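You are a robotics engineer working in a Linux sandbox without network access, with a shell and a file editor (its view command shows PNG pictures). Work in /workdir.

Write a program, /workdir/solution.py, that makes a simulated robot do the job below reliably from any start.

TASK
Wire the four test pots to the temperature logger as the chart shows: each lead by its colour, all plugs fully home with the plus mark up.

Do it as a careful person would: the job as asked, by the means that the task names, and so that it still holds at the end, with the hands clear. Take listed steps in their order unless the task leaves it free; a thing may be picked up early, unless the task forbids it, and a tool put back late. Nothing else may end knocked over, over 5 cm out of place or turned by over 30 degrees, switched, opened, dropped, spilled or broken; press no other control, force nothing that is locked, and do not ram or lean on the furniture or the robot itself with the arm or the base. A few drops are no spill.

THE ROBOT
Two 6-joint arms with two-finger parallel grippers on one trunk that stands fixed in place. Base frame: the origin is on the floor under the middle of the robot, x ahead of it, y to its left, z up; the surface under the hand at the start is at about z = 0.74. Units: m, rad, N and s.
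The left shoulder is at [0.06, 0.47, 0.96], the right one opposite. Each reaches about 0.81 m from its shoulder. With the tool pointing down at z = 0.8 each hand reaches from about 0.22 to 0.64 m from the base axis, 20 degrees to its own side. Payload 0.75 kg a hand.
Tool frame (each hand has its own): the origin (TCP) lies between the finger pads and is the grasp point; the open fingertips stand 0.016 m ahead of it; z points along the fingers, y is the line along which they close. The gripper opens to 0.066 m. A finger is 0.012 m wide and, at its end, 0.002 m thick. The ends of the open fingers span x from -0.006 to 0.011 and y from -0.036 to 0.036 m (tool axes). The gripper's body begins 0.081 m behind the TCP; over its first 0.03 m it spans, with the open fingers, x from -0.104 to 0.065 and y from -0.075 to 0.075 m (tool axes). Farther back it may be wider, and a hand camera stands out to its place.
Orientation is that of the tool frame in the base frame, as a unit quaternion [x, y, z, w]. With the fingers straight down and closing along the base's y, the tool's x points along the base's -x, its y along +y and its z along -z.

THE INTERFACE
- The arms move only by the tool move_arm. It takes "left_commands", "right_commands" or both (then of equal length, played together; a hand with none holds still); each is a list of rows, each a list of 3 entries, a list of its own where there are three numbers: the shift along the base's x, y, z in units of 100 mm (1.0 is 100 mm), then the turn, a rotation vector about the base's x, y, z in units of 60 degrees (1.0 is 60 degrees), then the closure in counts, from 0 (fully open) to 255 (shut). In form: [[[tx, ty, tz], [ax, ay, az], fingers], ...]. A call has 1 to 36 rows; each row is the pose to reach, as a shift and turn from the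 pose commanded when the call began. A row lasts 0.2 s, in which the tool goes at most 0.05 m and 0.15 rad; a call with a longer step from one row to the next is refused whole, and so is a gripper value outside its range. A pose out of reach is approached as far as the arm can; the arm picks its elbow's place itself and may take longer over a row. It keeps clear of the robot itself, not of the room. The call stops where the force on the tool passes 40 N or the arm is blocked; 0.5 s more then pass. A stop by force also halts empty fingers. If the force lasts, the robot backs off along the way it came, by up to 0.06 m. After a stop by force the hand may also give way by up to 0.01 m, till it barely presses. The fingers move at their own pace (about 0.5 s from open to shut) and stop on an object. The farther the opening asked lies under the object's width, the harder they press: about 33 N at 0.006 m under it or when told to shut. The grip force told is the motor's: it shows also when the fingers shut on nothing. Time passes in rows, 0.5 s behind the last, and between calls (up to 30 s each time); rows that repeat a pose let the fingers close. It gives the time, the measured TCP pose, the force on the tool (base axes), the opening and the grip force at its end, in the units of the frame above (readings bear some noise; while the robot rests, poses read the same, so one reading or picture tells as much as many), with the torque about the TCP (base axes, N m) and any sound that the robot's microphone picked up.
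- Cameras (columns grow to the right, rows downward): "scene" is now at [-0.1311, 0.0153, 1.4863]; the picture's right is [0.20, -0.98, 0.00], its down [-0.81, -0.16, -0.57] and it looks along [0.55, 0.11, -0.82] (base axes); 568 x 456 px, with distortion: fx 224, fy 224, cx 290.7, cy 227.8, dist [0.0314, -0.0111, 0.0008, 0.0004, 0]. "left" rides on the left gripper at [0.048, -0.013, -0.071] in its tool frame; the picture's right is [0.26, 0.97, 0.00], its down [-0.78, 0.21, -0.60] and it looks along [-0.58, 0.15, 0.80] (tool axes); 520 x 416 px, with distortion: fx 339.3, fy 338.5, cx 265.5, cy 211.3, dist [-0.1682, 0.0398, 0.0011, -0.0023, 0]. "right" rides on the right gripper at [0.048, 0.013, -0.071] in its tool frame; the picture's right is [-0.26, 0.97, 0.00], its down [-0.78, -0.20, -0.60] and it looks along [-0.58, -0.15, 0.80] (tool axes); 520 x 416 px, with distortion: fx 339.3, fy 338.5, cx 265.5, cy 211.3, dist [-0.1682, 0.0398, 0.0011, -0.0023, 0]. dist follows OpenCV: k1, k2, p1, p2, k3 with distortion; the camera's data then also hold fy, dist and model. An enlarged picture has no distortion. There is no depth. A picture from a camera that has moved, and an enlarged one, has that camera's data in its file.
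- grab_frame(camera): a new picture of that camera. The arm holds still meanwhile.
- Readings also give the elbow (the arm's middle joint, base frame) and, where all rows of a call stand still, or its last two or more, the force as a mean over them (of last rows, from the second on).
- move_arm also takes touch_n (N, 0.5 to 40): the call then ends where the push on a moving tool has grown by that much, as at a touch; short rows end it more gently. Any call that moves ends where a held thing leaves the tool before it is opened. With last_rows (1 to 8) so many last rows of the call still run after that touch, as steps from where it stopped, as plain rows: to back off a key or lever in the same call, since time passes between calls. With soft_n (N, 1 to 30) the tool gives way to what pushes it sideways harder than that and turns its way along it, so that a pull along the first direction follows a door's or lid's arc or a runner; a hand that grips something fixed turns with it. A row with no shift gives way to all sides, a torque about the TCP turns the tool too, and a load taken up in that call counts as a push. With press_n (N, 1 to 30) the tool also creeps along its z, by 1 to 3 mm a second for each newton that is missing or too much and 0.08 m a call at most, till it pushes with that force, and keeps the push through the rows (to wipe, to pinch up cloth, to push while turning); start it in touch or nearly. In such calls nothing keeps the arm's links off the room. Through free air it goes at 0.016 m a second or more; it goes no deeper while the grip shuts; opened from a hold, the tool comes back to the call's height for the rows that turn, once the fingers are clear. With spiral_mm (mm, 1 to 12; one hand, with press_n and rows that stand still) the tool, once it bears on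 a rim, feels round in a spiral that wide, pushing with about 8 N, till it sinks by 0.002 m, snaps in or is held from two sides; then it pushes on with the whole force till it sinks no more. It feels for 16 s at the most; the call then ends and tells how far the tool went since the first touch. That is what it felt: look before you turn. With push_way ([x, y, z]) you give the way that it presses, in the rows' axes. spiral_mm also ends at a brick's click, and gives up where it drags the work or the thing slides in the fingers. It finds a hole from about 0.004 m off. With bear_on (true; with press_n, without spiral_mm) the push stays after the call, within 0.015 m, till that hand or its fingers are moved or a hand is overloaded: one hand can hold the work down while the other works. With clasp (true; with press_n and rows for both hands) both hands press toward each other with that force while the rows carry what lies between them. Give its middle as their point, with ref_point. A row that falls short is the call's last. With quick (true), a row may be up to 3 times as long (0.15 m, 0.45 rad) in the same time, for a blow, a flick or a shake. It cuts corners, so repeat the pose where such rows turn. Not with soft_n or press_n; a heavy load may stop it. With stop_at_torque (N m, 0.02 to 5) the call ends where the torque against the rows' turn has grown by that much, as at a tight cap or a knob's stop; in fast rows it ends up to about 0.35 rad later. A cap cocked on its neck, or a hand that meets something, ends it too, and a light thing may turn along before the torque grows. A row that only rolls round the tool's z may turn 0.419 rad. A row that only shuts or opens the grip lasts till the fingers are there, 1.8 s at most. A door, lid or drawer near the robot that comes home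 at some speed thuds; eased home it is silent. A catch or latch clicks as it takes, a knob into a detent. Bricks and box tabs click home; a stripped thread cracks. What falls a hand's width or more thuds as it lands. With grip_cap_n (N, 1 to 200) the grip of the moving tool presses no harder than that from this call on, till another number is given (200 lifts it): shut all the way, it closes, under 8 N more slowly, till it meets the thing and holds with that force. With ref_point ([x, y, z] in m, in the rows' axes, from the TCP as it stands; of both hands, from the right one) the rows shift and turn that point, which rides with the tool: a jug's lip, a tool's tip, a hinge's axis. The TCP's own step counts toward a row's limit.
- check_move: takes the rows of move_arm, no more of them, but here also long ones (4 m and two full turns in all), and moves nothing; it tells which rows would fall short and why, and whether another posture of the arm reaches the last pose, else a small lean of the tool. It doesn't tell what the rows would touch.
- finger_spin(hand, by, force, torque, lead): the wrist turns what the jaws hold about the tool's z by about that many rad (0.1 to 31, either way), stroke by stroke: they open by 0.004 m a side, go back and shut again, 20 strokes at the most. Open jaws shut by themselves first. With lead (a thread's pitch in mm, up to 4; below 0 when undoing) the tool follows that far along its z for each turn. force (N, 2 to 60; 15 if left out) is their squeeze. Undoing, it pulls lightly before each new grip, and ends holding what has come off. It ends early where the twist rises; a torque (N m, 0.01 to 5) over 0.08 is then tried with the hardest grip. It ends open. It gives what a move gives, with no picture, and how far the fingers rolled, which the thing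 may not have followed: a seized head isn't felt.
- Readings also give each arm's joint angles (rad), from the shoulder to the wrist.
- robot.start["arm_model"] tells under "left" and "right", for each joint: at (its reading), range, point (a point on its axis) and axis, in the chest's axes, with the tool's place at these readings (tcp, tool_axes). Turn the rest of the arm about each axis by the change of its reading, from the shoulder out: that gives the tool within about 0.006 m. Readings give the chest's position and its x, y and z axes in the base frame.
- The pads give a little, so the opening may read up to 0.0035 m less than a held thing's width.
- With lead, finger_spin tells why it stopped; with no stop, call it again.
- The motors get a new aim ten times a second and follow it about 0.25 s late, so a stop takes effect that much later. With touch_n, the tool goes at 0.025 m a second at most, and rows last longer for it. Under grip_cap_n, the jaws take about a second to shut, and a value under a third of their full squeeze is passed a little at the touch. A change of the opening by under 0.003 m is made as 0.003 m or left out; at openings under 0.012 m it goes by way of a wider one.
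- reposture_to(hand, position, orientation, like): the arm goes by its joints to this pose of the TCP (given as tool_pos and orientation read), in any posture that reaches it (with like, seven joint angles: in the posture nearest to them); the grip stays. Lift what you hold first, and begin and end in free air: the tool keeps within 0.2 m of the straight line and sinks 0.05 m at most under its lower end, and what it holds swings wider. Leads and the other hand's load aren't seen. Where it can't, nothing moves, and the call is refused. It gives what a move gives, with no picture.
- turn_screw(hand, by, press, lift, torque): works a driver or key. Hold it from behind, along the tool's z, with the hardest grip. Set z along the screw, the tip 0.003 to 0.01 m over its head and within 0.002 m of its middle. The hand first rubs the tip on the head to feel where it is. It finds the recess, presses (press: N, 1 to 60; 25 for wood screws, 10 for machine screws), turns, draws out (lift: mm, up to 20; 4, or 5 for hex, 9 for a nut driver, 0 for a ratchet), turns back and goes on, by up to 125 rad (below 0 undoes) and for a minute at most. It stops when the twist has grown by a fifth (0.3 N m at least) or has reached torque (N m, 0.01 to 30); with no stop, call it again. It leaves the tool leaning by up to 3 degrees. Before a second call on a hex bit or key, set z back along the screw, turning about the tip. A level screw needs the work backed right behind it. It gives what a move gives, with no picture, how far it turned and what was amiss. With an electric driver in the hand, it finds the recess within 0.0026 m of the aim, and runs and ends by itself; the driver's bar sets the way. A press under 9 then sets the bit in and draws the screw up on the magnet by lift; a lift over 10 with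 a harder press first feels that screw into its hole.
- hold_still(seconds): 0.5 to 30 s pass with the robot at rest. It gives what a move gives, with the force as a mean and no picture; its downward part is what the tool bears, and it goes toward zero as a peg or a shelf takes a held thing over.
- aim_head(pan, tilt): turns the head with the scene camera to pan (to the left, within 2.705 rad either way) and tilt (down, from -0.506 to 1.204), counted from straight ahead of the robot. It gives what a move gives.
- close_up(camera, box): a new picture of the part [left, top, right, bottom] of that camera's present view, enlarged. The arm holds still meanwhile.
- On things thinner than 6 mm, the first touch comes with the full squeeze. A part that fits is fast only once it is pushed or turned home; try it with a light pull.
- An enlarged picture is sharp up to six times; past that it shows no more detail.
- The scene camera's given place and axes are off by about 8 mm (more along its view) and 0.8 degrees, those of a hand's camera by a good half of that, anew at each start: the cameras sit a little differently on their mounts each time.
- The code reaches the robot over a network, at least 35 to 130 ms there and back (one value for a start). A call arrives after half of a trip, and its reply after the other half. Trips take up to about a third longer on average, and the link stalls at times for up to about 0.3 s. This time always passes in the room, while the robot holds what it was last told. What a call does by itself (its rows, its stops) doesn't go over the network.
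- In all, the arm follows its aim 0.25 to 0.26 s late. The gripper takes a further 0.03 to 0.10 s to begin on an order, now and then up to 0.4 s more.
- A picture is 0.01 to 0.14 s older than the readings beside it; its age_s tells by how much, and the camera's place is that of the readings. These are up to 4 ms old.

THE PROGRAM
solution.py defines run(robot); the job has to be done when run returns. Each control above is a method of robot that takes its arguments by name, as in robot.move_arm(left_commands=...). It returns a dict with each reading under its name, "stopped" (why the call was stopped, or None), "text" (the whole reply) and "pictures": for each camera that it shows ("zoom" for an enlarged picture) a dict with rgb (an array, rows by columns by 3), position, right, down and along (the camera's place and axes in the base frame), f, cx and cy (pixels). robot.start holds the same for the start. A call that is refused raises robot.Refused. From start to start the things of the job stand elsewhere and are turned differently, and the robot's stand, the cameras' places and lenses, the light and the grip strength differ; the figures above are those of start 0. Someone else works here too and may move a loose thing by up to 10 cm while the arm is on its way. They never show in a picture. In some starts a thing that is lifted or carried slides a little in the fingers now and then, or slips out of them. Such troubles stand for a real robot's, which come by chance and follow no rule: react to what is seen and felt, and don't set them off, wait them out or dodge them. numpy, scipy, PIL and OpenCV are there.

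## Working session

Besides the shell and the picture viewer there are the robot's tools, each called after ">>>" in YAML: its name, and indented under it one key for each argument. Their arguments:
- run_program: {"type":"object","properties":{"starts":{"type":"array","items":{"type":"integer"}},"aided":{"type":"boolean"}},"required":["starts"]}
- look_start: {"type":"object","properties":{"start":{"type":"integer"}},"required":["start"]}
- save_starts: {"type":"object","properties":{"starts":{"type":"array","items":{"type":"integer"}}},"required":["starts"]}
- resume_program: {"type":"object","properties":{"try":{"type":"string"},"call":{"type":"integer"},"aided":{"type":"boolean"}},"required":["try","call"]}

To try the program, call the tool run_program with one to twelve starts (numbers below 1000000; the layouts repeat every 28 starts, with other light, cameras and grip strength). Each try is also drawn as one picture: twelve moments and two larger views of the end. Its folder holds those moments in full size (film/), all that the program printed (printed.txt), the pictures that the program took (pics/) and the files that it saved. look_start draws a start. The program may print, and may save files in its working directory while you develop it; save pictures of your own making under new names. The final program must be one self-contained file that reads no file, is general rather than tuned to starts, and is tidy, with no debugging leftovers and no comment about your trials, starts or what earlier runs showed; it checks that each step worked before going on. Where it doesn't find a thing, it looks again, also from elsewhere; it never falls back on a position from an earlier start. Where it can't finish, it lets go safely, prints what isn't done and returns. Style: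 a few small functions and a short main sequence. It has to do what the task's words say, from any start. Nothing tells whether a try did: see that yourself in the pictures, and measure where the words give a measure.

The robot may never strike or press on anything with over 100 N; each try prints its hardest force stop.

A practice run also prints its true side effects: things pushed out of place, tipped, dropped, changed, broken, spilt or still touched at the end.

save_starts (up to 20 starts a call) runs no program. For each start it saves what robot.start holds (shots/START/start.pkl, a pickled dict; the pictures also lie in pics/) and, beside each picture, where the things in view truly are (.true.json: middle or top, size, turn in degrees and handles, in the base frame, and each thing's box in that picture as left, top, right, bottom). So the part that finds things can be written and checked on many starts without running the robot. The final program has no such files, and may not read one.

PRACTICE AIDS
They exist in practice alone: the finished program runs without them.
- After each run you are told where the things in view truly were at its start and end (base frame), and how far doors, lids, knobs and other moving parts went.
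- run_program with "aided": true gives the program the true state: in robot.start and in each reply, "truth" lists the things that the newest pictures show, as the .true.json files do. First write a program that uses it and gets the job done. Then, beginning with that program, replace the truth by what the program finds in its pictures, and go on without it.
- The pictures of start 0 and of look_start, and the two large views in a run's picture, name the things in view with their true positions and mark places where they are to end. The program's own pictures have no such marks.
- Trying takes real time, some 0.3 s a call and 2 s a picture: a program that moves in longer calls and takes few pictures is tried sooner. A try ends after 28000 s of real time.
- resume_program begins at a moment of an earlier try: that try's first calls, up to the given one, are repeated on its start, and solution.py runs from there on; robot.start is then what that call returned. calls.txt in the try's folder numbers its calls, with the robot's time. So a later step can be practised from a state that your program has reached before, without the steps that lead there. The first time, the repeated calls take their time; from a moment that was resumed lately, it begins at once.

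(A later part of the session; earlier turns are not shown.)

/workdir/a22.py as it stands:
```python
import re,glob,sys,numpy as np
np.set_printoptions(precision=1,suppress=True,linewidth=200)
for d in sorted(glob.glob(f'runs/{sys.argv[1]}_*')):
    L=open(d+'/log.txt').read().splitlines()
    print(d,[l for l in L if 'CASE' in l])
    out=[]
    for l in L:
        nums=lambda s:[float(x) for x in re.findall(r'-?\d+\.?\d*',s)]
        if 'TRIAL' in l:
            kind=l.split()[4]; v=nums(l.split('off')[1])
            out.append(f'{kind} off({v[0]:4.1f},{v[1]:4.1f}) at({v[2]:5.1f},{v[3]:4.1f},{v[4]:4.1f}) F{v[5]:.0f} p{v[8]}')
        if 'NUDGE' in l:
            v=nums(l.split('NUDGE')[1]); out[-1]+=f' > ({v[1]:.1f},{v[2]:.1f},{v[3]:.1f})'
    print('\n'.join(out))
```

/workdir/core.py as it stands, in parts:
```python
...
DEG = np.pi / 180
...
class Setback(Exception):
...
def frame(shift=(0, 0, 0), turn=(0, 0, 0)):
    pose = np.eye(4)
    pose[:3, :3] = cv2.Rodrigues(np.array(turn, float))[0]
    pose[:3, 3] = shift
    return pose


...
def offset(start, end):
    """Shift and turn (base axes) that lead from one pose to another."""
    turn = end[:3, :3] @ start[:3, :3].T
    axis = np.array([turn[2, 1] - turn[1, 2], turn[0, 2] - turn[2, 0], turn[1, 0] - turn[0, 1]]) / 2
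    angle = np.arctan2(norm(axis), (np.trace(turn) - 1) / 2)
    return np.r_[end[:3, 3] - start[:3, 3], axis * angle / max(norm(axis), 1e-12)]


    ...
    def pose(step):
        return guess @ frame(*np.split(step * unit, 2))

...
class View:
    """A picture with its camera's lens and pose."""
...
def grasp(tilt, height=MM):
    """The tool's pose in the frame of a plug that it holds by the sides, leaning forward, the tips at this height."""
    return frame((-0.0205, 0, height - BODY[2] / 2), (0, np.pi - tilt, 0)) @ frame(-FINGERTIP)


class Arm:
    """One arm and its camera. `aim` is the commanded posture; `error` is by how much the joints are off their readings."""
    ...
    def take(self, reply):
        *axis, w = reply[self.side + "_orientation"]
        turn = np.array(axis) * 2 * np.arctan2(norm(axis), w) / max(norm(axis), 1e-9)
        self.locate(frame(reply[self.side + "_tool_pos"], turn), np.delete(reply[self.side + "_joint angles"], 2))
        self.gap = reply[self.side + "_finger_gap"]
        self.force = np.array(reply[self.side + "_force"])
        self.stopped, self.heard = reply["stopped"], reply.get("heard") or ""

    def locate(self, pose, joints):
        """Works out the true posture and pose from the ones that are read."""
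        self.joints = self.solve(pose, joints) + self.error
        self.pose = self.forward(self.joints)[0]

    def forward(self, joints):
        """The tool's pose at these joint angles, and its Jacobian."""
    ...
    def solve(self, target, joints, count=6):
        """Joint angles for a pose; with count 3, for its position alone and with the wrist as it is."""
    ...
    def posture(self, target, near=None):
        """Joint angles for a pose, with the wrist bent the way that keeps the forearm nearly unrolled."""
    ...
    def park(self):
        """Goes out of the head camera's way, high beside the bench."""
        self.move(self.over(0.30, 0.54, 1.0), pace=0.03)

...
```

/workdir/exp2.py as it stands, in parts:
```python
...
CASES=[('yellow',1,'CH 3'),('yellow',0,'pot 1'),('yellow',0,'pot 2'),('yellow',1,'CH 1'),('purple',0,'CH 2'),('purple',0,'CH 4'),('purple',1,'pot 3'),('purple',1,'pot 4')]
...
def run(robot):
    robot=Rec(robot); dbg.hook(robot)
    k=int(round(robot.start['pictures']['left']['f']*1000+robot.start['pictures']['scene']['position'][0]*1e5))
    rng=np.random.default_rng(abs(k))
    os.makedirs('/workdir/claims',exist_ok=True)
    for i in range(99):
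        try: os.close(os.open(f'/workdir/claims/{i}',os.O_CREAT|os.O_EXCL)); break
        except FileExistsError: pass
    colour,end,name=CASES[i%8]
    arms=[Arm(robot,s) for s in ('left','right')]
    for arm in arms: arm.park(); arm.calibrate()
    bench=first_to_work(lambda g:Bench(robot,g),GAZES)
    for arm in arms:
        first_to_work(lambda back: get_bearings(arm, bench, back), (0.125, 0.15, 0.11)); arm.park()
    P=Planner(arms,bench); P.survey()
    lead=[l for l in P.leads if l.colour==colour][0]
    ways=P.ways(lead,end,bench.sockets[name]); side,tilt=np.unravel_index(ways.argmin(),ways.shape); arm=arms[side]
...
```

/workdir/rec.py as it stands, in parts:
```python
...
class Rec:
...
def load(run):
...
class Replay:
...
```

```bash
cd /workdir && python3 a22.py 023; for d in runs/023*; do echo $d; grep -h -E "TEXT|SETBACK|STILL" $d/log.txt | cut -c1-330 | head -5; done
```

```text
runs/023_start106 ['#20 CASE CH 1 left']
D off( 0.0,-0.0) at(-16.0, 2.0, 0.1) F-8 p-1.0 > (-14.4,-0.8,-0.3) > (-7.2,0.5,-1.6)
D off(-0.6,-0.8) at(-14.7,-1.1,-1.7) F-7 p-6.3 > (-14.6,-1.1,-1.9) > (-8.9,-2.1,1.6)
D off( 2.0,-0.2) at(-17.2, 2.6,-0.6) F-6 p18.0 > (-13.2,0.7,-0.4) > (-5.6,0.1,0.3)
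D off(-0.0,-0.0) at(-15.9,-1.2,-0.2) F-7 p17.0 > (-12.7,0.1,-1.2) > (-3.3,1.1,0.4)
D off( 1.0, 0.2) at(-15.8,-1.1, 0.2) F-6 p15.2 > (-12.6,0.6,0.1) > (-4.7,0.2,0.8)
D off( 1.9,-0.5) at(-17.3, 1.8,-1.8) F-5 p15.1 > (-14.8,4.2,-2.6) > (-7.0,3.4,-1.6)
runs/023_start134 ['#20 CASE pot 1 left']
D off( 0.0,-0.0) at(-16.9,-1.4,-1.1) F-8 p-3.1 > (-14.7,-3.3,-0.5) > (-14.9,-4.0,-3.9)
runs/023_start162 ['#20 CASE CH 2 left']
D off( 0.0, 0.0) at(-16.8,-0.9, 0.0) F-9 p-0.7 > (-13.1,-0.5,-0.1) > (-6.2,-0.0,-1.5)
D off(-1.0,-0.2) at(-16.4,-1.1,-0.2) F-9 p-9.0 > (-13.3,-0.6,-0.0) > (-6.4,-0.1,-4.0)
D off( 1.7, 1.1) at(-16.2, 3.4, 0.7) F-9 p-14.8 > (-13.6,0.8,0.9) > (0.8,-0.3,-0.6)
D off( 0.0, 0.0) at(-15.8,-0.9,-0.1) F-12 p-19.0 > (-13.8,-0.6,0.1) > (-13.4,-1.0,-3.0)
D off( 1.0,-0.0) at(-16.4, 1.0, 0.0) F-15 p-25.2 > (-12.6,-0.3,1.0) > (-5.0,0.2,-1.0)
D off( 0.7,-1.9) at(-15.7,-0.3,-2.1) F-16 p-28.0 > (-14.8,-0.9,-2.2) > (-15.7,-5.1,-16.9)
D off(-0.0, 0.0) at(-16.1,-0.9,-0.9) F-15 p-28.1 > (-13.8,-0.7,0.0) > (-13.9,-1.0,-2.3)
D off( 1.0,-0.1) at(-17.0, 0.9, 4.0) F-17 p-31.4 > (-13.3,0.7,0.4) > (-10.7,-0.2,0.5)
D off( 0.4,-2.0) at(-16.8, 0.9, 2.0) F-16 p-31.5 > (-13.7,-0.3,-0.5) > (-13.7,-0.6,-2.5)
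D off( 0.0,-0.0) at(-15.6,-3.3,10.1) F-14 p-26.0 > (-13.6,-1.3,0.2) > (-9.3,-7.7,-7.1)
D off( 0.5,-0.9) at(-15.0, 1.0,-0.6) F-14 p-25.9 > (-13.2,-0.2,-0.3) > (-9.5,-8.7,-9.3)
D off( 1.8, 0.9) at(-16.9, 1.3,-0.2) F-15 p-30.9 > (-12.1,2.0,1.1) > (-13.2,-4.0,-11.9)
runs/023_start22 ['#20 CASE pot 2 left']
D off( 0.0,-0.0) at(-16.5,-1.0,-0.6) F-8 p-0.1 > (-13.5,0.6,0.5) > (-4.2,-0.3,-0.1)
D off( 0.9,-0.5) at(-17.2, 1.0,-1.0) F-9 p-0.7 > (-12.5,0.8,-0.1) > (-0.1,0.2,-0.5)
D off( 2.0,-0.3) at(-16.4, 2.1,-1.0) F-8 p-1.7 > (-13.1,0.6,-0.1) > (-0.2,-0.3,-0.5)
D off(-0.0, 0.0) at(-16.0,-0.0,-0.2) F-10 p-3.7 > (-13.6,-1.4,-0.6) > (-6.5,-0.4,-1.5)
D off(-0.4,-0.9) at(-15.2, 0.2,-1.9) F-4 p-6.7 > (-13.6,-1.1,-0.9) > (-6.1,-0.0,-1.1)
D off(-2.0, 0.2) at(-16.3,-0.9,-0.5) F-10 p-9.0 > (-13.0,-1.5,0.2) > (-6.1,-0.5,-1.5)
D off(-0.0,-0.0) at(-15.6,-0.6,-0.8) F-11 p-12.1 > (-13.9,-0.1,0.7) > (-13.6,-0.7,-0.1)
D off(-1.0,-0.2) at(-15.8,-0.7,-0.2) F-11 p-14.3 > (-15.8,-0.6,-0.3) > (-17.2,-2.6,0.4)
D off( 1.9, 0.5) at(-15.8, 2.3,-0.0) F-10 p-14.3 > (-14.8,2.4,-0.6) > (-5.2,0.3,1.2)
D off( 0.0, 0.0) at(-15.8,-0.1,-1.1) F-10 p-9.2 > (-13.2,-0.3,0.2) > (-5.4,-0.1,-0.2)
D off( 0.8,-0.6) at(-15.4, 1.3,-0.4) F-6 p-9.6 > (-12.9,-0.5,0.2) > (-7.5,-0.7,0.3)
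D off(-1.5, 1.3) at(-15.3,-2.8, 0.6) F-5 p-9.7 > (-12.6,-0.4,0.4) > (-6.2,-0.4,0.2)
runs/023_start50 ['#20 CASE CH 3 left']
D off(-0.0,-0.0) at(-17.4, 1.1,-0.6) F-9 p0.0 > (-12.7,-0.8,-0.4) > (-6.3,0.4,-3.9)
D off( 0.6,-0.8) at(-15.7,-2.8,-0.6) F-10 p-4.8 > (-12.4,-0.2,-0.3) > (-0.6,0.3,-1.8)
D off( 1.8,-0.9) at(-15.5,-0.4,-0.2) F-11 p-7.2 > (-13.9,3.0,-1.2) > (-4.1,0.3,-1.6)
D off(-0.0, 0.0) at(-15.6,-1.6,-0.0) F-13 p-9.2 > (-12.5,0.0,0.2) > (-4.0,0.3,-1.2)
D off( 0.9, 0.5) at(-16.6, 0.4,-0.4) F-12 p-10.9 > (-12.9,0.8,0.6) > (-4.2,0.8,-1.2)
D off(-1.3,-1.5) at(-15.7,-1.6,-2.4) F-13 p-12.2 > (-13.7,-1.2,-1.3) > (-15.3,-3.9,-10.7)
D off(-0.0, 0.0) at(-16.9,-0.8, 0.3) F-11 p-17.1 > (-13.5,-0.1,0.4) > (-7.2,-0.0,-1.3)
D off(-0.9, 0.3) at(-13.6,-0.7, 0.5) F-12 p-19.0 > (-14.4,-0.2,-0.4) > (-13.6,-0.4,-6.3)
runs/023_start78 ['#20 CASE CH 4 right']
D off( 0.0,-0.0) at(-15.9,-0.1, 0.7) F-8 p-0.6 > (-13.2,0.4,-0.9) > (-3.9,0.6,-0.9)
D off(-1.0,-0.3) at(-16.2,-0.7,-0.7) F-10 p-3.0 > (-12.6,-0.7,-0.2) > (-3.5,0.5,-1.3)
D off( 1.6, 1.2) at(-15.2, 0.6, 0.6) F-10 p-5.9 > (-13.7,2.8,0.4) > (-13.7,4.1,-4.2)
D off( 0.0, 0.0) at(-16.0,-2.0, 1.1) F-9 p-5.6 > (-12.1,0.3,-0.2) > (-5.0,0.6,-1.3)
D off( 1.0, 0.3) at(-16.7, 1.6, 0.1) F-12 p-8.4 > (-13.3,1.4,-0.5) > (-5.8,0.7,-2.2)
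D off(-0.4,-2.0) at(-16.4,-1.3,-2.3) F-13 p-13.3 > (-14.9,0.8,-2.4) > (-14.3,4.9,-10.1)
D off(-0.0,-0.0) at(-16.6, 0.4,-0.6) F-13 p-13.3 > (-13.6,1.0,0.1) > (-6.5,1.2,-0.0)
D off(-0.4, 0.9) at(-14.9,-0.6,-0.4) F-11 p-14.6 > (-13.6,-0.5,0.9) > (-5.1,1.1,-0.0)
D off(-0.4, 2.0) at(-17.0,-0.2, 2.1) F-14 p-15.8 > (-13.6,0.4,1.1) > (-2.1,2.2,-0.5)
D off( 0.0,-0.0) at(-15.7,-0.4,-0.2) F-14 p-18.4 > (-13.7,0.7,0.1) > (-6.6,1.6,-0.6)
D off( 0.6, 0.8) at(-17.7, 1.8, 0.2) F-14 p-21.0 > (-13.2,0.9,1.2) > (-7.4,2.0,1.3)
D off( 1.9,-0.7) at(-16.2, 1.4,-1.3) F-14 p-22.3 > (-14.1,1.7,-0.5) > (-13.6,1.8,-0.2)
runs/023_start106
#43 TEXT 6 2 6.7 stopped in row 4 (left hand): it sank and bears again, or is held from two sides; the commanded pose is now the measured one | None | time_s: 67.4 left_tool_pos: [0.5046, 0.0982, 0.7916] left_orientation: [0.033, 0.975, 0.009, 0.219] left_force: [-2.9, 3.0, 1.5] left_mean force: [-15.21, 9.92, 5.53] left_wrist_t
#58 TEXT 8 2 10.7 stopped in row 4 (left hand): it sank and bears again, or is held from two sides; the commanded pose is now the measured one | None | time_s: 92.5 left_tool_pos: [0.5049, 0.0972, 0.7947] left_orientation: [0.033, 0.987, 0.015, 0.16] left_force: [-3.6, 3.1, -1.5] left_mean force: [-18.98, 3.77, 0.57] left_wrist_
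#70 TEXT 6 4 5.0 stopped in row 4 (left hand): it sank and bears again, or is held from two sides; the commanded pose is now the measured one | None | time_s: 110.5 left_tool_pos: [0.5009, 0.0935, 0.7935] left_orientation: [0.037, 0.924, -0.015, 0.38] left_force: [-1.1, 0.2, 1.3] left_mean force: [-12.73, 7.83, 6.36] left_wrist_
#84 TEXT 8 4 6.9 stopped in row 4 (left hand): it sank and bears again, or is held from two sides; the commanded pose is now the measured one | None | time_s: 130.7 left_tool_pos: [0.5041, 0.0949, 0.795] left_orientation: [0.039, 0.937, -0.01, 0.348] left_force: [-0.1, -0.4, 1.1] left_mean force: [-14.93, 7.76, 3.38] left_wrist_
#99 TEXT 6 2 3.6 stopped in row 4 (left hand): it sank and bears again, or is held from two sides; the commanded pose is now the measured one | None | time_s: 150.1 left_tool_pos: [0.5032, 0.0939, 0.7942] left_orientation: [0.032, 0.932, -0.004, 0.36] left_force: [-1.1, 0.8, 0.1] left_mean force: [-12.65, 10.13, 5.71] left_wrist
runs/023_start134
#43 TEXT 6 2 17.2 None | None | time_s: 81.4 left_tool_pos: [0.499, 0.332, 0.7889] left_orientation: [0.035, 0.988, -0.001, 0.148] left_force: [-14.2, -1.4, 1.6] left_mean force: [-17.43, 2.34, 2.36] left_wrist_torque: [0.23, 0.39, 0.08] left_finger_gap: 0.0238 left_grasp_force: 31.8 left_joint angles: [0.342, 0.497, 0.0, 1.874,
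#53 STILL IN
runs/023_start162
#43 TEXT 6 2 6.4 stopped in row 4 (left hand): it sank and bears again, or is held from two sides; the commanded pose is now the measured one | None | time_s: 68.4 left_tool_pos: [0.4978, 0.0459, 0.7939] left_orientation: [0.024, 0.952, 0.001, 0.304] left_force: [-3.5, 5.9, -1.0] left_mean force: [-13.98, 9.26, 5.39] left_wrist_
#57 TEXT 8 2 8.0 stopped in row 4 (left hand): it sank and bears again, or is held from two sides; the commanded pose is now the measured one | None | time_s: 90.3 left_tool_pos: [0.5017, 0.0473, 0.792] left_orientation: [0.013, 0.973, 0.011, 0.229] left_force: [-3.5, 2.7, 3.7] left_mean force: [-17.74, 10.84, 5.41] left_wrist_t
#72 TEXT 6 4 8.3 stopped in row 4 (left hand): it sank and bears again, or is held from two sides; the commanded pose is now the measured one | snap | time_s: 113.9 left_tool_pos: [0.5108, 0.0489, 0.7941] left_orientation: [0.02, 0.983, 0.006, 0.182] left_force: [1.5, -3.0, 2.8] left_mean force: [-16.45, 11.09, 4.01] left_wrist_
#89 TEXT 8 4 2.4 stopped in row 4 (left hand): the force on the tool passed its limit at 40 N (the readings are from after the stop); the commanded pose is now the measured one | None | time_s: 133.4 left_tool_pos: [0.4988, 0.0487, 0.7911] left_orientation: [0.016, 0.989, 0.013, 0.15] left_force: [8.2, -11.9, 3.8] left_mean forc
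#100 TEXT 6 2 5.1 stopped in row 4 (left hand): the force on the tool passed its limit at 40 N (the readings are from after the stop); the commanded pose is now the measured one | None | time_s: 149.6 left_tool_pos: [0.5098, 0.0505, 0.7924] left_orientation: [0.021, 0.995, 0.032, 0.089] left_force: [12.2, -13.7, 5.5] left_mean f
runs/023_start22
#43 TEXT 6 2 6.2 stopped in row 4 (left hand): it sank and bears again, or is held from two sides; the commanded pose is now the measured one | None | time_s: 69.8 left_tool_pos: [0.5072, 0.218, 0.7935] left_orientation: [0.033, 0.98, 0.007, 0.194] left_force: [-0.2, -0.8, 4.0] left_mean force: [-15.55, 6.44, 5.51] left_wrist_to
#57 TEXT 8 2 9.7 stopped in row 4 (left hand): it sank and bears again, or is held from two sides; the commanded pose is now the measured one | snap | time_s: 94.3 left_tool_pos: [0.5117, 0.2185, 0.7931] left_orientation: [0.03, 0.982, 0.008, 0.185] left_force: [-1.7, 0.5, 5.1] left_mean force: [-17.62, 5.9, 5.73] left_wrist_tor
#74 TEXT 6 4 15.5 stopped in row 4 (left hand): it sank and bears again, or is held from two sides; the commanded pose is now the measured one | snap | time_s: 128.0 left_tool_pos: [0.5129, 0.2182, 0.7931] left_orientation: [0.019, 0.985, 0.024, 0.167] left_force: [-1.5, 0.7, 2.9] left_mean force: [-16.63, 5.77, 4.64] left_wrist
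#92 TEXT 8 4 3.7 stopped in row 4 (left hand): it sank and bears again, or is held from two sides; the commanded pose is now the measured one | None | time_s: 151.3 left_tool_pos: [0.5065, 0.2188, 0.7916] left_orientation: [0.025, 0.986, 0.012, 0.166] left_force: [-1.9, 0.9, 4.5] left_mean force: [-16.94, 7.35, 4.68] left_wrist_
#106 TEXT 6 2 6.0 stopped in row 4 (left hand): it sank and bears again, or is held from two sides; the commanded pose is now the measured one | None | time_s: 171.9 left_tool_pos: [0.5078, 0.2198, 0.7915] left_orientation: [0.025, 0.99, 0.01, 0.14] left_force: [-1.0, 0.9, 3.4] left_mean force: [-16.07, 6.86, 5.93] left_wrist_to
runs/023_start50
#43 TEXT 6 2 7.0 stopped in row 4 (left hand): it sank and bears again, or is held from two sides; the commanded pose is now the measured one | None | time_s: 70.4 left_tool_pos: [0.4974, -0.0027, 0.7932] left_orientation: [0.032, 0.951, -0.004, 0.307] left_force: [-0.6, 0.6, 2.2] left_mean force: [-14.78, 12.48, 4.38] left_wris
#57 TEXT 8 2 7.2 stopped in row 4 (left hand): it sank and bears again, or is held from two sides; the commanded pose is now the measured one | snap | time_s: 92.3 left_tool_pos: [0.5061, -0.0022, 0.7948] left_orientation: [0.026, 0.963, 0.004, 0.268] left_force: [-0.9, 0.2, 2.6] left_mean force: [-17.95, 13.73, 5.17] left_wrist
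#74 TEXT 6 4 6.8 stopped in row 4 (left hand): the force on the tool passed its limit at 40 N (the readings are from after the stop); the commanded pose is now the measured one | None | time_s: 116.8 left_tool_pos: [0.5035, -0.002, 0.7947] left_orientation: [0.027, 0.969, 0.011, 0.244] left_force: [-1.7, 1.1, 4.3] left_mean forc
#89 TEXT 8 4 3.4 stopped in row 4 (left hand): the force on the tool passed its limit at 40 N (the readings are from after the stop); the commanded pose is now the measured one | None | time_s: 135.7 left_tool_pos: [0.5035, -0.0015, 0.7941] left_orientation: [0.026, 0.97, 0.002, 0.241] left_force: [-8.3, 9.5, 3.8] left_mean forc
#104 TEXT 6 2 5.8 stopped in row 4 (left hand): the force on the tool passed its limit at 40 N (the readings are from after the stop); the commanded pose is now the measured one | None | time_s: 156.8 left_tool_pos: [0.505, -0.0011, 0.7945] left_orientation: [0.021, 0.977, 0.012, 0.21] left_force: [2.7, -4.6, 3.8] left_mean forc
runs/023_start78
#43 TEXT 6 2 5.6 stopped in row 4 (right hand): it sank and bears again, or is held from two sides; the commanded pose is now the measured one | None | time_s: 66.7 left_tool_pos: [0.303, 0.5399, 1.0074] left_orientation: [-0.003, 1.0, 0.005, 0.003] left_force: [-0.5, 0.0, -0.3] left_mean force: [-0.89, -0.31, -0.44] left_wrist_
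#58 TEXT 8 2 4.9 stopped in row 4 (right hand): it sank and bears again, or is held from two sides; the commanded pose is now the measured one | None | time_s: 86.3 left_tool_pos: [0.3029, 0.5398, 1.0073] left_orientation: [-0.003, 1.0, 0.005, 0.002] left_force: [-0.6, 0.6, 0.6] left_mean force: [-0.29, -0.12, -0.02] left_wrist_
#73 TEXT 6 4 7.9 stopped in row 4 (right hand): the force on the tool passed its limit at 40 N (the readings are from after the stop); the commanded pose is now the measured one | None | time_s: 109.4 left_tool_pos: [0.3029, 0.5398, 1.0072] left_orientation: [-0.003, 1.0, 0.004, 0.001] left_force: [-0.4, 0.2, 1.0] left_mean forc
#84 TEXT 8 4 4.1 stopped in row 4 (right hand): it sank and bears again, or is held from two sides; the commanded pose is now the measured one | None | time_s: 125.3 left_tool_pos: [0.3028, 0.5398, 1.0072] left_orientation: [-0.003, 1.0, 0.004, 0.001] left_force: [-0.5, -0.2, 0.5] left_mean force: [-0.13, -0.07, 0.08] left_wrist
#99 TEXT 6 2 4.2 stopped in row 4 (right hand): it sank and bears again, or is held from two sides; the commanded pose is now the measured one | None | time_s: 144.3 left_tool_pos: [0.3028, 0.5398, 1.0071] left_orientation: [-0.003, 1.0, 0.004, 0.001] left_force: [0.3, 0.0, -0.2] left_mean force: [-0.07, 0.01, -0.09] left_wrist_
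```

```bash
cd /workdir && cat > t23.py <<'E'
import sys,os,pickle; sys.path.insert(0,'/workdir')
import core,dbg,rec,numpy as np,importlib
from core import *
run,mod=sys.argv[1],sys.argv[2]
os.makedirs('/tmp/rp/'+run,exist_ok=True); os.chdir('/tmp/rp/'+run)
src=open(f'/workdir/{mod}.py').read()
import re
L=open(f'/workdir/runs/{run}/log.txt').read()
name,side=re.search(r'CASE (\S+ \d) (\S+)',L).groups()
src=src.replace("robot=Rec(robot); ","").replace("colour,end,name=CASES[i%8]",f"colour,end,name=[c for c in CASES if c[2]=='{name}'][0]").replace("/workdir/claims","claims")
dbg.save=lambda *a:None
g={}; exec(src,g)
data=[]
m0=Arm.move; s0=Arm.send
cur={}
def send(self,aims):
    cur['aims']=np.array([self.aim]+list(aims)); cur['before']=self.joints.copy()
    r=s0(self,aims)
    data.append(dict(kind='send',side=self.side,aims=cur['aims'],before=cur['before'],after=self.joints.copy(),n=R.n,force=self.force,held=None if self.held is None else self.held.copy(),sock=dbg.state.get('s'),pose=self.pose.copy(),J=self.forward(self.joints)[1],target=cur.pop('target',None),free=cur.pop('free',None)))
    return r
def move(self,*t,**k):
    cur['target']=self.posture(t[-1]); cur['free']=k.get('free',True)
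    return m0(self,*t,**k)
Arm.send=send; Arm.move=move
R=rec.Replay(run)
try: g['run'](R)
except BaseException as e: print(run,repr(e)[:80],R.n)
pickle.dump(data,open(f'/workdir/runs/{run}/moves.pkl','wb'))
E
nproc; for d in runs/022_*; do python3 t23.py $(basename $d) exp1 & done; wait; ls runs/022_start22
```

```text
2
022_start78 Setback('the left arm stopped in row 13 (left hand): the force on the tool passe 297
calls.txt
film
film.png
log.txt
moves.pkl
ov
pics
printed.txt
rec.pkl
solution.py
```

```bash
cd /workdir && cat > t24.py <<'E'
import pickle,sys,numpy as np
from core import *
np.set_printoptions(precision=1,suppress=True,linewidth=220,formatter={'float':lambda v:f'{v:5.1f}'})
for run in sys.argv[1:]:
    D=pickle.load(open(f'runs/{run}/moves.pkl','rb'))
    k=0
    for d in D:
        if d['held'] is None or d['sock'] is None: continue
        p=(inv(d['sock'])@d['pose']@d['held'])[:3,3]*1000
        if d['target'] is None: print(d['n'],'  glide',p); continue
        want=(d['target']-d['before'])*1000; err=(d['after']-d['target'])*1000
        print(d['n'],'F' if d['free'] else ' ',p,'want',want,'err',err,'lead',(d['aims'][-1]-d['after'])*1000)
        k+=1
        if k>32: break
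    print(d['J'][:3]*1000/1000*10)
E
python3 t24.py 022_start50
```

```text
41   [-12.3  -0.7  -0.9] want [-21.9  26.7 -54.5  17.3   2.6 -41.8] err [  4.5  -2.9   6.8   2.8   0.7   9.7] lead [ -7.5  20.9 -12.8   0.7   2.8 -13.2]
42   [-12.3  -0.6  -1.0] want [ -3.3  -5.2   6.3  -5.1  -4.1  -5.0] err [  4.5   4.5  -2.3  -2.2   1.7   7.6] lead [ -7.5 -22.5   8.3  -1.3  -5.2 -11.1]
43   [-12.3  -0.6  -0.9] want [ -4.4  -4.2   1.3   2.4  -1.1  -7.9] err [  2.6   2.9  -1.3   4.6   0.6  -4.0] lead [ -5.6 -20.9   7.3  -1.1  -4.1   0.5]
44   [-11.7  -0.1  -0.3] want [ -2.6  -2.9   1.2  -4.6  -0.5   4.0] err [  1.3   4.4  -7.2   8.3   6.3  -8.2] lead [ -4.3 -22.4  13.2 -11.8 -10.3  11.7]
45   [-11.8  -0.1  -0.2] want [ -1.9  -1.8   1.5  -6.9  -4.1   5.4] err [  1.9   0.7   0.4   6.9   2.1   3.8] lead [ -4.9 -18.7   5.6 -10.4  -5.6  -0.3]
46   [-11.7  -0.3  -0.2] want [ -2.0  -1.8   2.2  -7.6  -3.4  -2.8] err [  2.4   1.3  -0.5   4.8   1.5   3.5] lead [ -5.4 -19.3   6.5  -8.3  -5.0  -7.0]
47   glide [-14.3  -2.6  -0.1]
48   glide [-22.6  -5.4  -7.0]
49   glide [-22.0  -6.3  -5.9]
50 F [-31.9  -1.1  -4.3] want [ 11.9 -53.0  85.9 -17.4 -12.5  42.1] err [  0.9  12.5  -6.6 -10.5  -6.5   7.1] lead [  2.1 -30.5  12.6   7.0   3.0  -3.6]
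52 F [-23.2   0.6   4.1] want [-17.9   8.8 -37.1  23.8  10.9 -42.4] err [  0.2  -8.5   1.5   5.6   7.0  -7.2] lead [ -3.2  26.5  -7.5  -2.1  -3.5   3.7]
54   [-14.7  -3.1   2.2] want [-21.4  44.3 -67.1   8.3   3.2 -35.8] err [  8.3 -12.0  11.2   9.3  -1.9   8.4] lead [-11.3  30.0 -17.2  -5.8   5.4 -11.9]
55   [-12.3  -0.3  -0.9] want [ -3.4   0.6  12.0 -15.2  -5.0   4.7] err [  0.8   3.3  -4.6  -1.5  -2.1   7.0] lead [ -3.8  26.7  10.6  -2.0  -1.4  -3.5]
56   [-12.9  -0.6   0.0] want [ -3.7   1.8 -12.2   7.0  10.0 -18.1] err [  1.1   1.3  -5.0  16.9   6.2 -10.2] lead [ -4.1  16.7  -1.0 -13.4  -2.7   6.7]
57   [-12.0  -0.6  -0.5] want [ -1.1  -3.8  14.1 -19.7 -11.7  15.0] err [  0.9   3.1  -7.5  10.5   1.9  -3.7] lead [ -3.9 -21.1  13.5 -14.0  -5.4   7.2]
58   [-12.1  -0.4  -0.4] want [ -1.9  -1.0   0.5  -8.2   1.5  -0.9] err [  2.3   1.3  -1.3   7.7   1.0   0.5] lead [ -5.3 -19.3  14.8 -11.2   2.5  -4.0]
59   [-12.8   0.2   0.0] want [ -2.0  -1.3   0.9  -7.6  -0.5  -0.5] err [  2.8   0.8  -2.5   9.2   7.5  -6.3] lead [ -5.8 -18.8   8.5 -12.7  -4.9   2.3]
60   glide [-15.2  -2.8   0.7]
61   glide [-21.9  -6.7  -1.0]
62   glide [-22.1  -7.0  -1.2]
63 F [-31.5  -1.3   1.1] want [ 14.1 -42.8  85.4 -32.0 -14.4  52.6] err [ -1.7   0.4  -3.7   0.4  -4.9  -3.9] lead [  4.7 -18.4   9.7  -3.9   1.4   7.4]
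65 F [-24.8  -0.9   4.5] want [-13.5  20.7 -39.0  14.8  10.1 -30.8] err [  0.6 -10.7   5.5   6.1   2.8   1.8] lead [ -3.6  28.7 -11.5  -2.6   0.7  -5.3]
67   [-10.7   0.3  -0.8] want [-21.9  45.5 -74.8  13.9  12.3 -46.7] err [  2.3  -0.2   2.2   0.2   3.8   3.3] lead [ -5.3  18.2  -8.2   3.3  -0.3  -6.8]
68   glide [-10.6   0.3  -0.9]
69   glide [-16.4  -4.8  -1.5]
70   glide [-16.3  -5.4  -0.7]
71 F [-31.7   0.2  -3.9] want [ 17.7 -55.1 103.5 -11.3 -22.6  54.2] err [  1.5  12.3  -6.1 -16.1  -0.5   9.0] lead [  1.5 -30.3  12.1  12.6  -3.0  -5.5]
73 F [-23.6   1.1   3.6] want [-19.2  12.4 -43.8  33.6  10.6 -47.5] err [ -1.3 -11.7   8.4  10.1   1.8  -6.4] lead [ -1.7  29.7 -14.4  -6.6   1.7   2.9]
75   [-14.3  -6.0   6.2] want [-19.6  45.1 -78.2   8.1  15.2 -38.9] err [ 10.0  -8.0  -5.7  13.1   8.3   0.7] lead [-13.0  26.0  -0.3  -9.6  -4.8  -4.2]
76   [-14.6  -6.4   3.5] want [ -9.1   3.3  21.0 -17.7 -16.5   7.8] err [  9.9  -4.1  -7.1   8.4  -1.0   4.5] lead [-12.9  22.1  13.1 -11.9  -2.5  -1.0]
77   [-14.6  -4.5   0.8] want [ -9.7   2.0  10.3  -8.9   0.2  -3.5] err [  8.4  -3.1   1.5   3.5  -6.9  -0.5] lead [-11.4  21.1   4.5  -7.0   4.4  -3.0]
78   [-14.5  -3.3   0.2] want [ -8.5   2.0  -0.4  -3.5   6.9   0.4] err [  8.1   1.0  -4.4   4.3   1.6  -6.4] lead [-11.1  17.0   8.9  -7.8   1.9   3.5]
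79   [-14.5  -3.6   1.9] want [ -8.2  -1.0   3.9  -4.1  -1.3   5.9] err [  7.6  -0.9  -7.3  10.0   4.5   2.6] lead [-10.6 -17.1  13.3 -13.5  -8.0   0.9]
80   [-14.6  -3.6   0.4] want [ -7.5   2.4   6.2 -10.2  -4.7  -2.3] err [  7.8  -2.7   1.2   4.9  -3.7  -4.9] lead [-10.8  20.7   4.8  -8.4   0.2   1.4]
81   glide [-16.4  -4.7   3.3]
82   glide [-16.0  -5.8   4.6]
83 F [-30.6  -3.0   4.2] want [ 22.0 -40.7  96.8 -28.2 -17.6  57.5] err [ -1.4  -0.9 -10.3   1.0  -3.8  -1.1] lead [  4.4 -17.1  16.3  -4.5   0.3   4.6]
85 F [-24.1   0.1   3.9] want [-14.5  24.7 -36.2  11.9  12.5 -33.6] err [  1.8  -9.1   4.6   1.1   5.4   2.5] lead [ -4.8  27.1 -10.6   2.4  -1.9  -6.0]
87   [-11.4   0.1  -1.3] want [-22.8  43.4 -72.5  16.5   8.3 -47.0] err [  2.0   1.0  -1.4   8.2   7.8  -6.6] lead [ -5.0  17.0  -4.6  -4.7  -4.3   3.1]
88   [-10.3   0.1  -1.4] want [ -4.3   2.6  -8.0  -5.3  -4.4   0.3] err [  2.8   0.7   1.6   7.0   5.9   2.3] lead [ -5.8  17.3  -7.6  -3.5  -2.4  -5.8]
89   glide [-11.3  -0.0  -1.5]
90   glide [-18.2  -5.4  -2.5]
91   glide [-18.9  -5.7  -3.7]
92 F [-31.5   0.4  -3.6] want [ 18.1 -56.0 102.3 -29.9 -22.3  65.2] err [ -2.0   7.5  -1.0  -6.1  -7.1  -3.6] lead [  5.0 -25.5   7.0   2.6   3.6   7.1]
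94 F [-23.6   0.9   2.9] want [-15.6  16.1 -46.0  22.5  13.9 -32.4] err [ -0.7  -9.8   4.9   9.0   5.7  -1.3] lead [ -2.3  27.8 -10.9  -5.5  -2.2  -2.2]
96   [-13.8  -1.2  -1.4] want [-20.2  47.3 -77.7  10.2   8.9 -44.4] err [  5.7  -3.9   5.8   8.7   6.7   7.9] lead [ -8.7  21.9 -11.8  -5.2  -3.2 -11.4]
97   [-14.3  -0.8  -2.3] want [ -5.5  -3.8   6.0 -10.5  -9.8  -4.7] err [  5.5   0.9   3.4   8.1   3.6  -0.8] lead [ -8.5  17.1  -9.4  -4.6  -0.1  -2.7]
[[ -4.7  -0.9  -1.5  -1.3  -0.5  -0.0]
 [ -4.3   1.4   2.2  -0.5   1.9   0.0]
 [ -0.0  -6.3  -3.4  -0.9  -0.3  -0.0]]
```

```bash
cd /workdir && for d in runs/023_*; do python3 t23.py $(basename $d) exp2 & done; wait; cat > t24.py <<'E'
import pickle,sys,numpy as np
from core import *
np.set_printoptions(precision=1,suppress=True,linewidth=220,formatter={'float':lambda v:f'{v:5.1f}'})
for run in sys.argv[1:]:
    D=pickle.load(open(f'runs/{run}/moves.pkl','rb'))
    sock=[d['sock'] for d in D if d['sock'] is not None][0]
    k=0; print(run)
    for d in D:
        if d['held'] is None or d['target'] is None: continue
        p=(inv(sock)@d['pose']@d['held'])[:3,3]*1000
        if abs(p[1])>10 or p[0]<-70: continue
        want=(d['target']-d['before'])*1000; err=(d['after']-d['target'])*1000
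        print(d['n'],'F' if d['free'] else ' ',p,'want',want,'err',err,'ey',d['J'][1]*err)
        k+=1
        if k>4: break
E
python3 t24.py $(cd runs; ls -d 023*)
```

```text
023_start50 SystemExit('end of record') 168
023_start106
33 F [-63.2  -4.3   3.3] want [-70.7  -0.9 -32.5  44.6 -11.6 -95.7] err [  2.3  -0.5  -7.7  10.4   4.3  -5.6] ey [ -0.9  -0.1  -2.1  -0.5   0.8  -0.0]
35 F [-42.4   2.6  -3.6] want [-38.3  39.3 -70.1  24.3  15.1 -63.7] err [ -3.7   1.8  13.6  -3.1 -11.2   7.5] ey [  1.5   0.2   3.6   0.2  -2.1   0.0]
37 F [-30.6  -1.8   1.9] want [-15.0  19.9 -57.5  20.3  22.8 -43.1] err [  4.0  -0.5  -3.6  -2.9   6.8   5.1] ey [ -1.7  -0.1  -0.9   0.2   1.2   0.0]
39 F [-21.4  -1.2  -0.7] want [-16.1  14.5 -24.1  11.6  -1.7 -23.4] err [ -2.0   5.7  -9.3  10.3   2.6 -20.1] ey [  0.9   0.7  -2.3  -0.6   0.5  -0.0]
41 F [-16.0   2.0   0.1] want [ -7.3   4.8 -11.2  -6.8  -1.2   6.8] err [ -0.7  -2.4   5.0  -6.5   1.2  10.3] ey [  0.3  -0.3   1.2   0.4   0.2   0.0]
023_start134
33 F [-64.3   0.7   0.0] want [-92.7  44.1 -120.3 269.3 101.0 -356.1] err [ -1.9  -0.1   5.3  27.7  -3.4 -30.0] ey [  0.7  -0.0   0.8  -1.6  -0.4  -0.0]
35 F [-41.0   0.0  -0.6] want [-19.0  45.8 -93.0  28.6  44.3 -47.1] err [  1.3   3.1   0.2  -1.8  -2.6   5.8] ey [ -0.5   0.2   0.0   0.1  -0.3   0.0]
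37 F [-28.5   1.3   0.2] want [-11.0  22.4 -50.0  22.8  26.9 -35.0] err [ -3.0   1.2  -1.5   2.3   0.7  -4.2] ey [  1.3   0.1  -0.2  -0.2   0.1  -0.0]
39 F [-22.1  -0.7   0.5] want [ -4.0  15.0 -30.6  18.3  13.9 -20.6] err [  4.0  -1.0   0.2  -6.7   3.3   6.6] ey [ -1.7  -0.1   0.0   0.5   0.4   0.0]
41 F [-16.9  -1.4  -1.1] want [ -7.5  13.5 -25.5  18.5  11.0 -23.2] err [  6.4   2.7  -0.2 -13.5   1.5  17.3] ey [ -2.8   0.2  -0.0   1.0   0.2   0.0]
023_start162
33 F [-63.1  -1.5   0.4] want [-70.1  -4.2 -21.5  35.9 -30.6 -87.7] err [  1.4   3.7  -8.4  13.4   9.5 -10.0] ey [ -0.6   0.5  -2.4  -0.1   1.9  -0.0]
35 F [-41.7   0.7  -0.2] want [-36.2  31.0 -63.4  15.5  -1.5 -58.4] err [  0.4  -1.0   5.2  -0.8  -0.1   6.7] ey [ -0.2  -0.1   1.4   0.0  -0.0   0.0]
37 F [-29.4   0.1   0.1] want [-18.6  21.9 -48.7  18.5   7.8 -45.2] err [ -0.3  -3.5   8.3  -5.2  -7.9   3.2] ey [  0.1  -0.5   2.2   0.1  -1.6   0.0]
39 F [-20.9  -2.4  -1.2] want [-10.8  17.0 -39.4  21.0  16.5 -32.8] err [ -0.0   4.5  -4.2   0.5  -9.2  -0.7] ey [  0.0   0.6  -1.1  -0.0  -1.8  -0.0]
41 F [-16.8  -0.9   0.0] want [ -7.8   6.7 -21.9  13.0  17.6 -20.2] err [  1.3   0.7  -3.1   5.8   2.6  -4.4] ey [ -0.6   0.1  -0.8  -0.1   0.5  -0.0]
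023_start22
33 F [-62.5   0.3   0.3] want [-84.9  15.5 -46.2  75.6 -21.8 -152.6] err [ -0.8   3.3  -3.4  11.8   7.2  -7.9] ey [  0.3   0.3  -0.8  -0.6   1.3  -0.0]
35 F [-41.0  -0.5   0.2] want [-31.9  38.5 -74.6  35.3  17.4 -70.1] err [ -2.4  -1.3   6.1   8.1 -12.8 -11.0] ey [  1.0  -0.1   1.4  -0.4  -2.1  -0.0]
37 F [-28.6  -0.0  -0.2] want [-15.1  25.7 -49.8  17.7  23.5 -33.5] err [  1.7   2.4  -1.0  -8.9  -0.3   9.8] ey [ -0.7   0.2  -0.2   0.5  -0.0   0.0]
39 F [-20.8   0.0  -0.6] want [-13.3  15.1 -30.4  26.9  10.6 -40.3] err [  0.1   2.3  -0.8  -6.6  -1.8   6.2] ey [ -0.1   0.2  -0.2   0.4  -0.3   0.0]
41 F [-16.5  -1.0  -0.6] want [ -8.2  10.4 -22.1  17.9   9.0 -26.4] err [  1.1   1.5  -1.3   5.5   0.2  -5.7] ey [ -0.5   0.1  -0.3  -0.4   0.0  -0.0]
023_start50
33 F [-60.7   0.3  -3.2] want [-65.7 -18.2 -15.3  59.1 -31.9 -95.1] err [ -0.8  17.7 -19.0  12.0  13.0 -12.4] ey [  0.3   2.6  -5.0  -0.2   2.6  -0.0]
35 F [-39.3  -0.2   5.1] want [-33.4  24.0 -59.2  10.7  -6.3 -46.8] err [ -2.4 -12.5  10.6   4.8  -8.6  -4.1] ey [  1.0  -1.7   2.6  -0.1  -1.7  -0.0]
37 F [-30.2   0.5   0.2] want [-14.7  35.1 -53.1   6.4  11.0 -26.9] err [  1.2  -2.0   4.4   0.8   0.1   8.9] ey [ -0.5  -0.3   1.1  -0.0   0.0   0.0]
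39 F [-20.7  -0.9   0.1] want [-13.0  20.1 -39.6  10.2   4.9 -32.7] err [ -1.1   5.4 -11.1   5.9   4.0  -8.7] ey [  0.5   0.7  -2.6  -0.2   0.8  -0.0]
41 F [-17.4   1.1  -0.6] want [ -7.6   8.5 -16.0   3.7   1.6  -9.8] err [  1.1  -5.8  13.8  -4.0  -4.9   6.3] ey [ -0.5  -0.8   3.2   0.1  -1.0   0.0]
023_start78
33 F [-61.1  -1.6   0.7] want [-52.2  31.3 -87.8  37.4  49.0 -85.9] err [ -4.0   2.1  -4.1   8.7   2.0  -6.8] ey [ -1.6  -0.3   1.1   0.3  -0.4   0.0]
35 F [-42.1   0.2   0.1] want [-28.6  40.7 -79.8  18.5  19.0 -54.1] err [  2.3   1.2  -0.9   1.7   2.9   3.6] ey [  0.9  -0.2   0.2   0.1  -0.6  -0.0]
37 F [-27.8   1.2  -0.4] want [-19.2  22.7 -43.9   9.4   5.8 -32.5] err [ -1.0   7.2 -10.6   2.9  -0.1  -2.5] ey [ -0.4  -0.9   2.6   0.1   0.0   0.0]
39 F [-22.3  -1.0  -0.0] want [ -9.4  13.2 -27.3   6.7  12.5 -17.8] err [ -0.5  -6.3  12.0  -1.0  -6.9   1.9] ey [ -0.2   0.8  -2.9  -0.1   1.3  -0.0]
41 F [-15.9  -0.1   0.7] want [ -5.3  19.7 -36.6   1.4  14.2 -11.3] err [ -1.1  -0.7  -2.5   5.2   3.2  -6.5] ey [ -0.5   0.1   0.6   0.3  -0.6   0.0]
```

```bash
cd /workdir && cat > t25.py <<'E'
import pickle,sys,numpy as np,rec
from core import *
np.set_printoptions(precision=1,suppress=True,linewidth=220,formatter={'float':lambda v:f'{v:6.1f}'})
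run,side,a,b=sys.argv[1],sys.argv[2],int(sys.argv[3]),int(sys.argv[4])
R=rec.Replay(run); arm=Arm(R,side); cmd=arm.pose.copy(); q=arm.joints.copy()
for n,(name,kw,r) in enumerate(R.log):
    if name=='move_arm':
        arm.take(r)
        if side+'_commands' in kw:
            t,w,_=kw[side+'_commands'][-1]
            new=frame((0,0,0),np.array(w)*60*DEG)@cmd; new[:3,3]=cmd[:3,3]+np.array(t)/10; cmd=new
            if r['stopped']: cmd=arm.pose.copy()
        q=arm.solve(cmd,arm.joints)
        if a<=n<=b: print(n,'move',len(kw.get(side+'_commands',[])),f"{r['time_s']:.1f}",'q-cmd',(arm.joints-q)*1000,'cart',offset(cmd,arm.pose)*1000,'read-solved',(np.delete(r[side+'_joint angles'],2)-arm.joints)*1000)
    elif name=='close_up' and kw['camera']==side:
        v=View(r['pictures']['zoom']); arm.locate(v.pose@inv(arm.given_mount),arm.joints)
        if a<=n<=b: print(n,'zoom       ','q-cmd',(arm.joints-q)*1000,'cart',offset(cmd,arm.pose)*1000)
print({k:v for k,v in R.log[b][2].items() if k.startswith(side)})
E
python3 t25.py 023_start50 left 31 42
```

```text
31 move 23 51.5 q-cmd [  -0.4  -21.3   37.9  -20.2  -21.2   19.4] cart [  -0.8    3.0    2.6   -6.1   -8.1   -7.3] read-solved [  -0.8   -0.3    0.2   -0.5   -0.6   -0.1]
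32 zoom        q-cmd [  -0.1  -21.4   37.0  -19.7  -19.8   17.5] cart [  -0.9    2.9    2.9   -4.9   -8.2   -8.0]
33 move 9 54.3 q-cmd [   3.9   28.0   37.6  -16.8  -12.4   14.0] cart [  -7.2    9.7  -27.8   46.3   18.2   -7.4] read-solved [  -0.6    0.2   -1.5    2.0    0.9   -0.6]
34 zoom        q-cmd [   4.4   27.8   36.7  -15.7   -9.6   12.6] cart [  -7.5    9.8  -27.5   47.9   18.8   -6.9]
35 move 7 56.6 q-cmd [   1.2  -19.9   46.7  -12.4  -20.5    9.3] cart [  -4.1    4.6   -2.0    6.9    1.5  -11.0] read-solved [   1.7    1.1   -1.0   -2.7    0.9    2.6]
36 zoom        q-cmd [   2.6  -20.2   47.9  -15.0  -18.1   12.3] cart [  -4.6    4.8   -2.0    8.9    0.3   -9.8]
37 move 5 58.4 q-cmd [   2.3  -22.8   52.7  -11.3  -27.8   18.4] cart [  -5.0    3.4   -2.1   -2.2    2.6   -8.5] read-solved [  -0.1   -0.7    1.5   -2.3   -0.6    0.6]
38 zoom        q-cmd [   3.1  -23.4   53.7  -13.6  -26.4   19.7] cart [  -5.2    3.6   -1.9   -0.4    1.4   -8.4]
39 move 4 60.0 q-cmd [   1.0  -18.5   43.7   -5.7  -24.4   10.2] cart [  -4.0    2.6   -2.2   -1.3    4.4   -9.4] read-solved [   0.3   -0.6    0.2   -2.1   -1.9    0.7]
40 zoom        q-cmd [   1.5  -18.4   43.6   -7.6  -23.6    9.8] cart [  -4.0    2.6   -2.1    0.5    3.1  -10.5]
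41 move 5 61.8 q-cmd [   2.1  -24.8   58.1   -9.8  -29.5   16.6] cart [  -5.5    3.7   -2.7   -0.2    4.8   -9.9] read-solved [  -0.7    1.7   -2.5    1.9    0.6   -2.4]
42 move 5 63.4 q-cmd [   3.7  -22.3   55.0   -8.2  -22.6   19.7] cart [  -6.2    3.7   -3.6    1.9    7.0   -4.3] read-solved [   1.0    1.6   -3.1    1.7    1.2   -3.0]
{'left_tool_pos': [0.4902, -0.0042, 0.7959], 'left_orientation': [0.024, 0.947, -0.007, 0.319], 'left_force': [-13.3, 18.9, 2.7], 'left_wrist_torque': [-0.14, -0.06, -0.09], 'left_finger_gap': 0.0238, 'left_grasp_force': 33.4, 'left_joint angles': [0.988, 1.004, 0.0, 0.963, -0.684, 0.881, 1.302], 'left_elbow': [0.217, 0.232, 1.0712], "left joints allow a turn about the tool's z of": [4.363, -1.745]}
```

```bash
cd /workdir && cat > exp3.py <<'E'
import sys,os,re; sys.path.insert(0,'/workdir')
import core, dbg
from core import *
from rec import Rec
def run(robot):
    robot=Rec(robot)
    arms=[Arm(robot,s) for s in ('left','right')]
    for arm in arms: arm.park()
    arm=arms[0]
    P=lambda x: frame((x,0.0,0.83))@grasp(26*DEG)
    def step(d,n=1,hold=0):
        rows=[[list(np.array(d)*(i+1)/n/100),[0,0,0],0] for i in range(n)]
        arm.take(robot.move_arm(left_commands=rows+[rows[-1]]*hold))
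    for d,n,count,hold in [((0.3,0,0),1,40,0),((1,0,0),1,24,0),((3,0,0),3,12,0),((5,0,0),1,8,0),((5,0,0),10,8,0),((5,0,0),2,8,6)]:
        arm.move(P(0.42)); arm.move(P(0.45),pace=0.005)
        for _ in range(count): step(d,n,hold)
        step((-d[0]*count,0,0),3)
    arm.move(P(0.42)); arm.move(P(0.47),pace=0.005)
    for d in [(0,0.5,0)]*16+[(0,-0.5,0)]*24: step(d)
E
cp exp3.py solution.py
```

```text
(no output)
```

>>> run_program:
  starts: [50]

```text
start 50: the program ran to its end; ended at 191 s after 162 calls; force stops 0; side effects: none; picture: runs/024_start50/film.png
truly, at the start (base frame, m): yellow lead middle [0.313, 0.22, 0.742]; yellow plug middle [0.424, 0.208, 0.746], turned -115.0 degrees; yellow plug middle [0.395, 0.144, 0.746], turned -115.0 degrees; green lead middle [0.34, -0.273, 0.742]; green plug middle [0.427, -0.204, 0.746], turned -70.0 degrees; green plug middle [0.451, -0.27, 0.746], turned -70.0 degrees; orange lead middle [0.328, 0.428, 0.742]; orange plug middle [0.439, 0.437, 0.746], turned -104.0 degrees; orange plug middle [0.422, 0.369, 0.746], turned -104.0 degrees; purple lead middle [0.341, -0.056, 0.742]; purple plug middle [0.453, -0.063, 0.746], turned -112.0 degrees; purple plug middle [0.427, -0.128, 0.746], turned -112.0 degrees
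truly, at the end (base frame, m): yellow lead middle [0.313, 0.22, 0.742]; yellow plug middle [0.424, 0.208, 0.746], turned -115.0 degrees; yellow plug middle [0.395, 0.144, 0.746], turned -115.0 degrees; green lead middle [0.34, -0.273, 0.742]; green plug middle [0.427, -0.204, 0.746], turned -70.0 degrees; green plug middle [0.451, -0.27, 0.746], turned -70.0 degrees; orange lead middle [0.328, 0.428, 0.742]; orange plug middle [0.439, 0.437, 0.746], turned -104.0 degrees; orange plug middle [0.422, 0.369, 0.746], turned -104.0 degrees; purple lead middle [0.341, -0.056, 0.742]; purple plug middle [0.453, -0.063, 0.746], turned -112.0 degrees; purple plug middle [0.427, -0.128, 0.746], turned -112.0 degrees; wiring chart middle [0.812, 0.014, 0.903], turned -93.0 degrees
```

```bash
cd /workdir && cat > t26.py <<'E'
import pickle,sys,numpy as np,rec
from core import *
import matplotlib; matplotlib.use('Agg'); import matplotlib.pyplot as plt
run,side=sys.argv[1],sys.argv[2]
R=rec.Replay(run); arm=Arm(R,side); cmd=arm.pose.copy(); Q=[];C=[];X=[]
for n,(name,kw,r) in enumerate(R.log):
    if name=='move_arm' and side+'_commands' in kw:
        arm.take(r)
        t,w,_=kw[side+'_commands'][-1]
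        new=frame((0,0,0),np.array(w)*60*DEG)@cmd; new[:3,3]=cmd[:3,3]+np.array(t)/10; cmd=new
        q=arm.solve(cmd,arm.joints); Q.append((arm.joints-q)*1000); C.append(offset(cmd,arm.pose)*1000); X.append(cmd[:3,3]*1000)
Q,C,X=map(np.array,(Q,C,X))
f,ax=plt.subplots(3,1,figsize=(15,11))
for j in range(6): ax[0].plot(Q[:,j],'.-',label=f'J{j+1}')
ax[0].legend(); ax[0].grid()
for j in range(3): ax[1].plot(C[:,j],'.-',label='xyz'[j])
ax[1].legend(); ax[1].grid(); ax[1].set_ylim(-8,8)
ax[2].plot(X[:,0]-400,'.-'); ax[2].plot(X[:,1],'.-'); ax[2].set_ylim(-20,120); ax[2].grid()
plt.tight_layout(); plt.savefig('v/a.png',dpi=80)
E
python3 t26.py 024_start50 left
```

```text
Traceback (most recent call last):
  File "/workdir/t26.py", line 3, in <module>
    import matplotlib; matplotlib.use('Agg'); import matplotlib.pyplot as plt
    ^^^^^^^^^^^^^^^^^
ModuleNotFoundError: No module named 'matplotlib'
```

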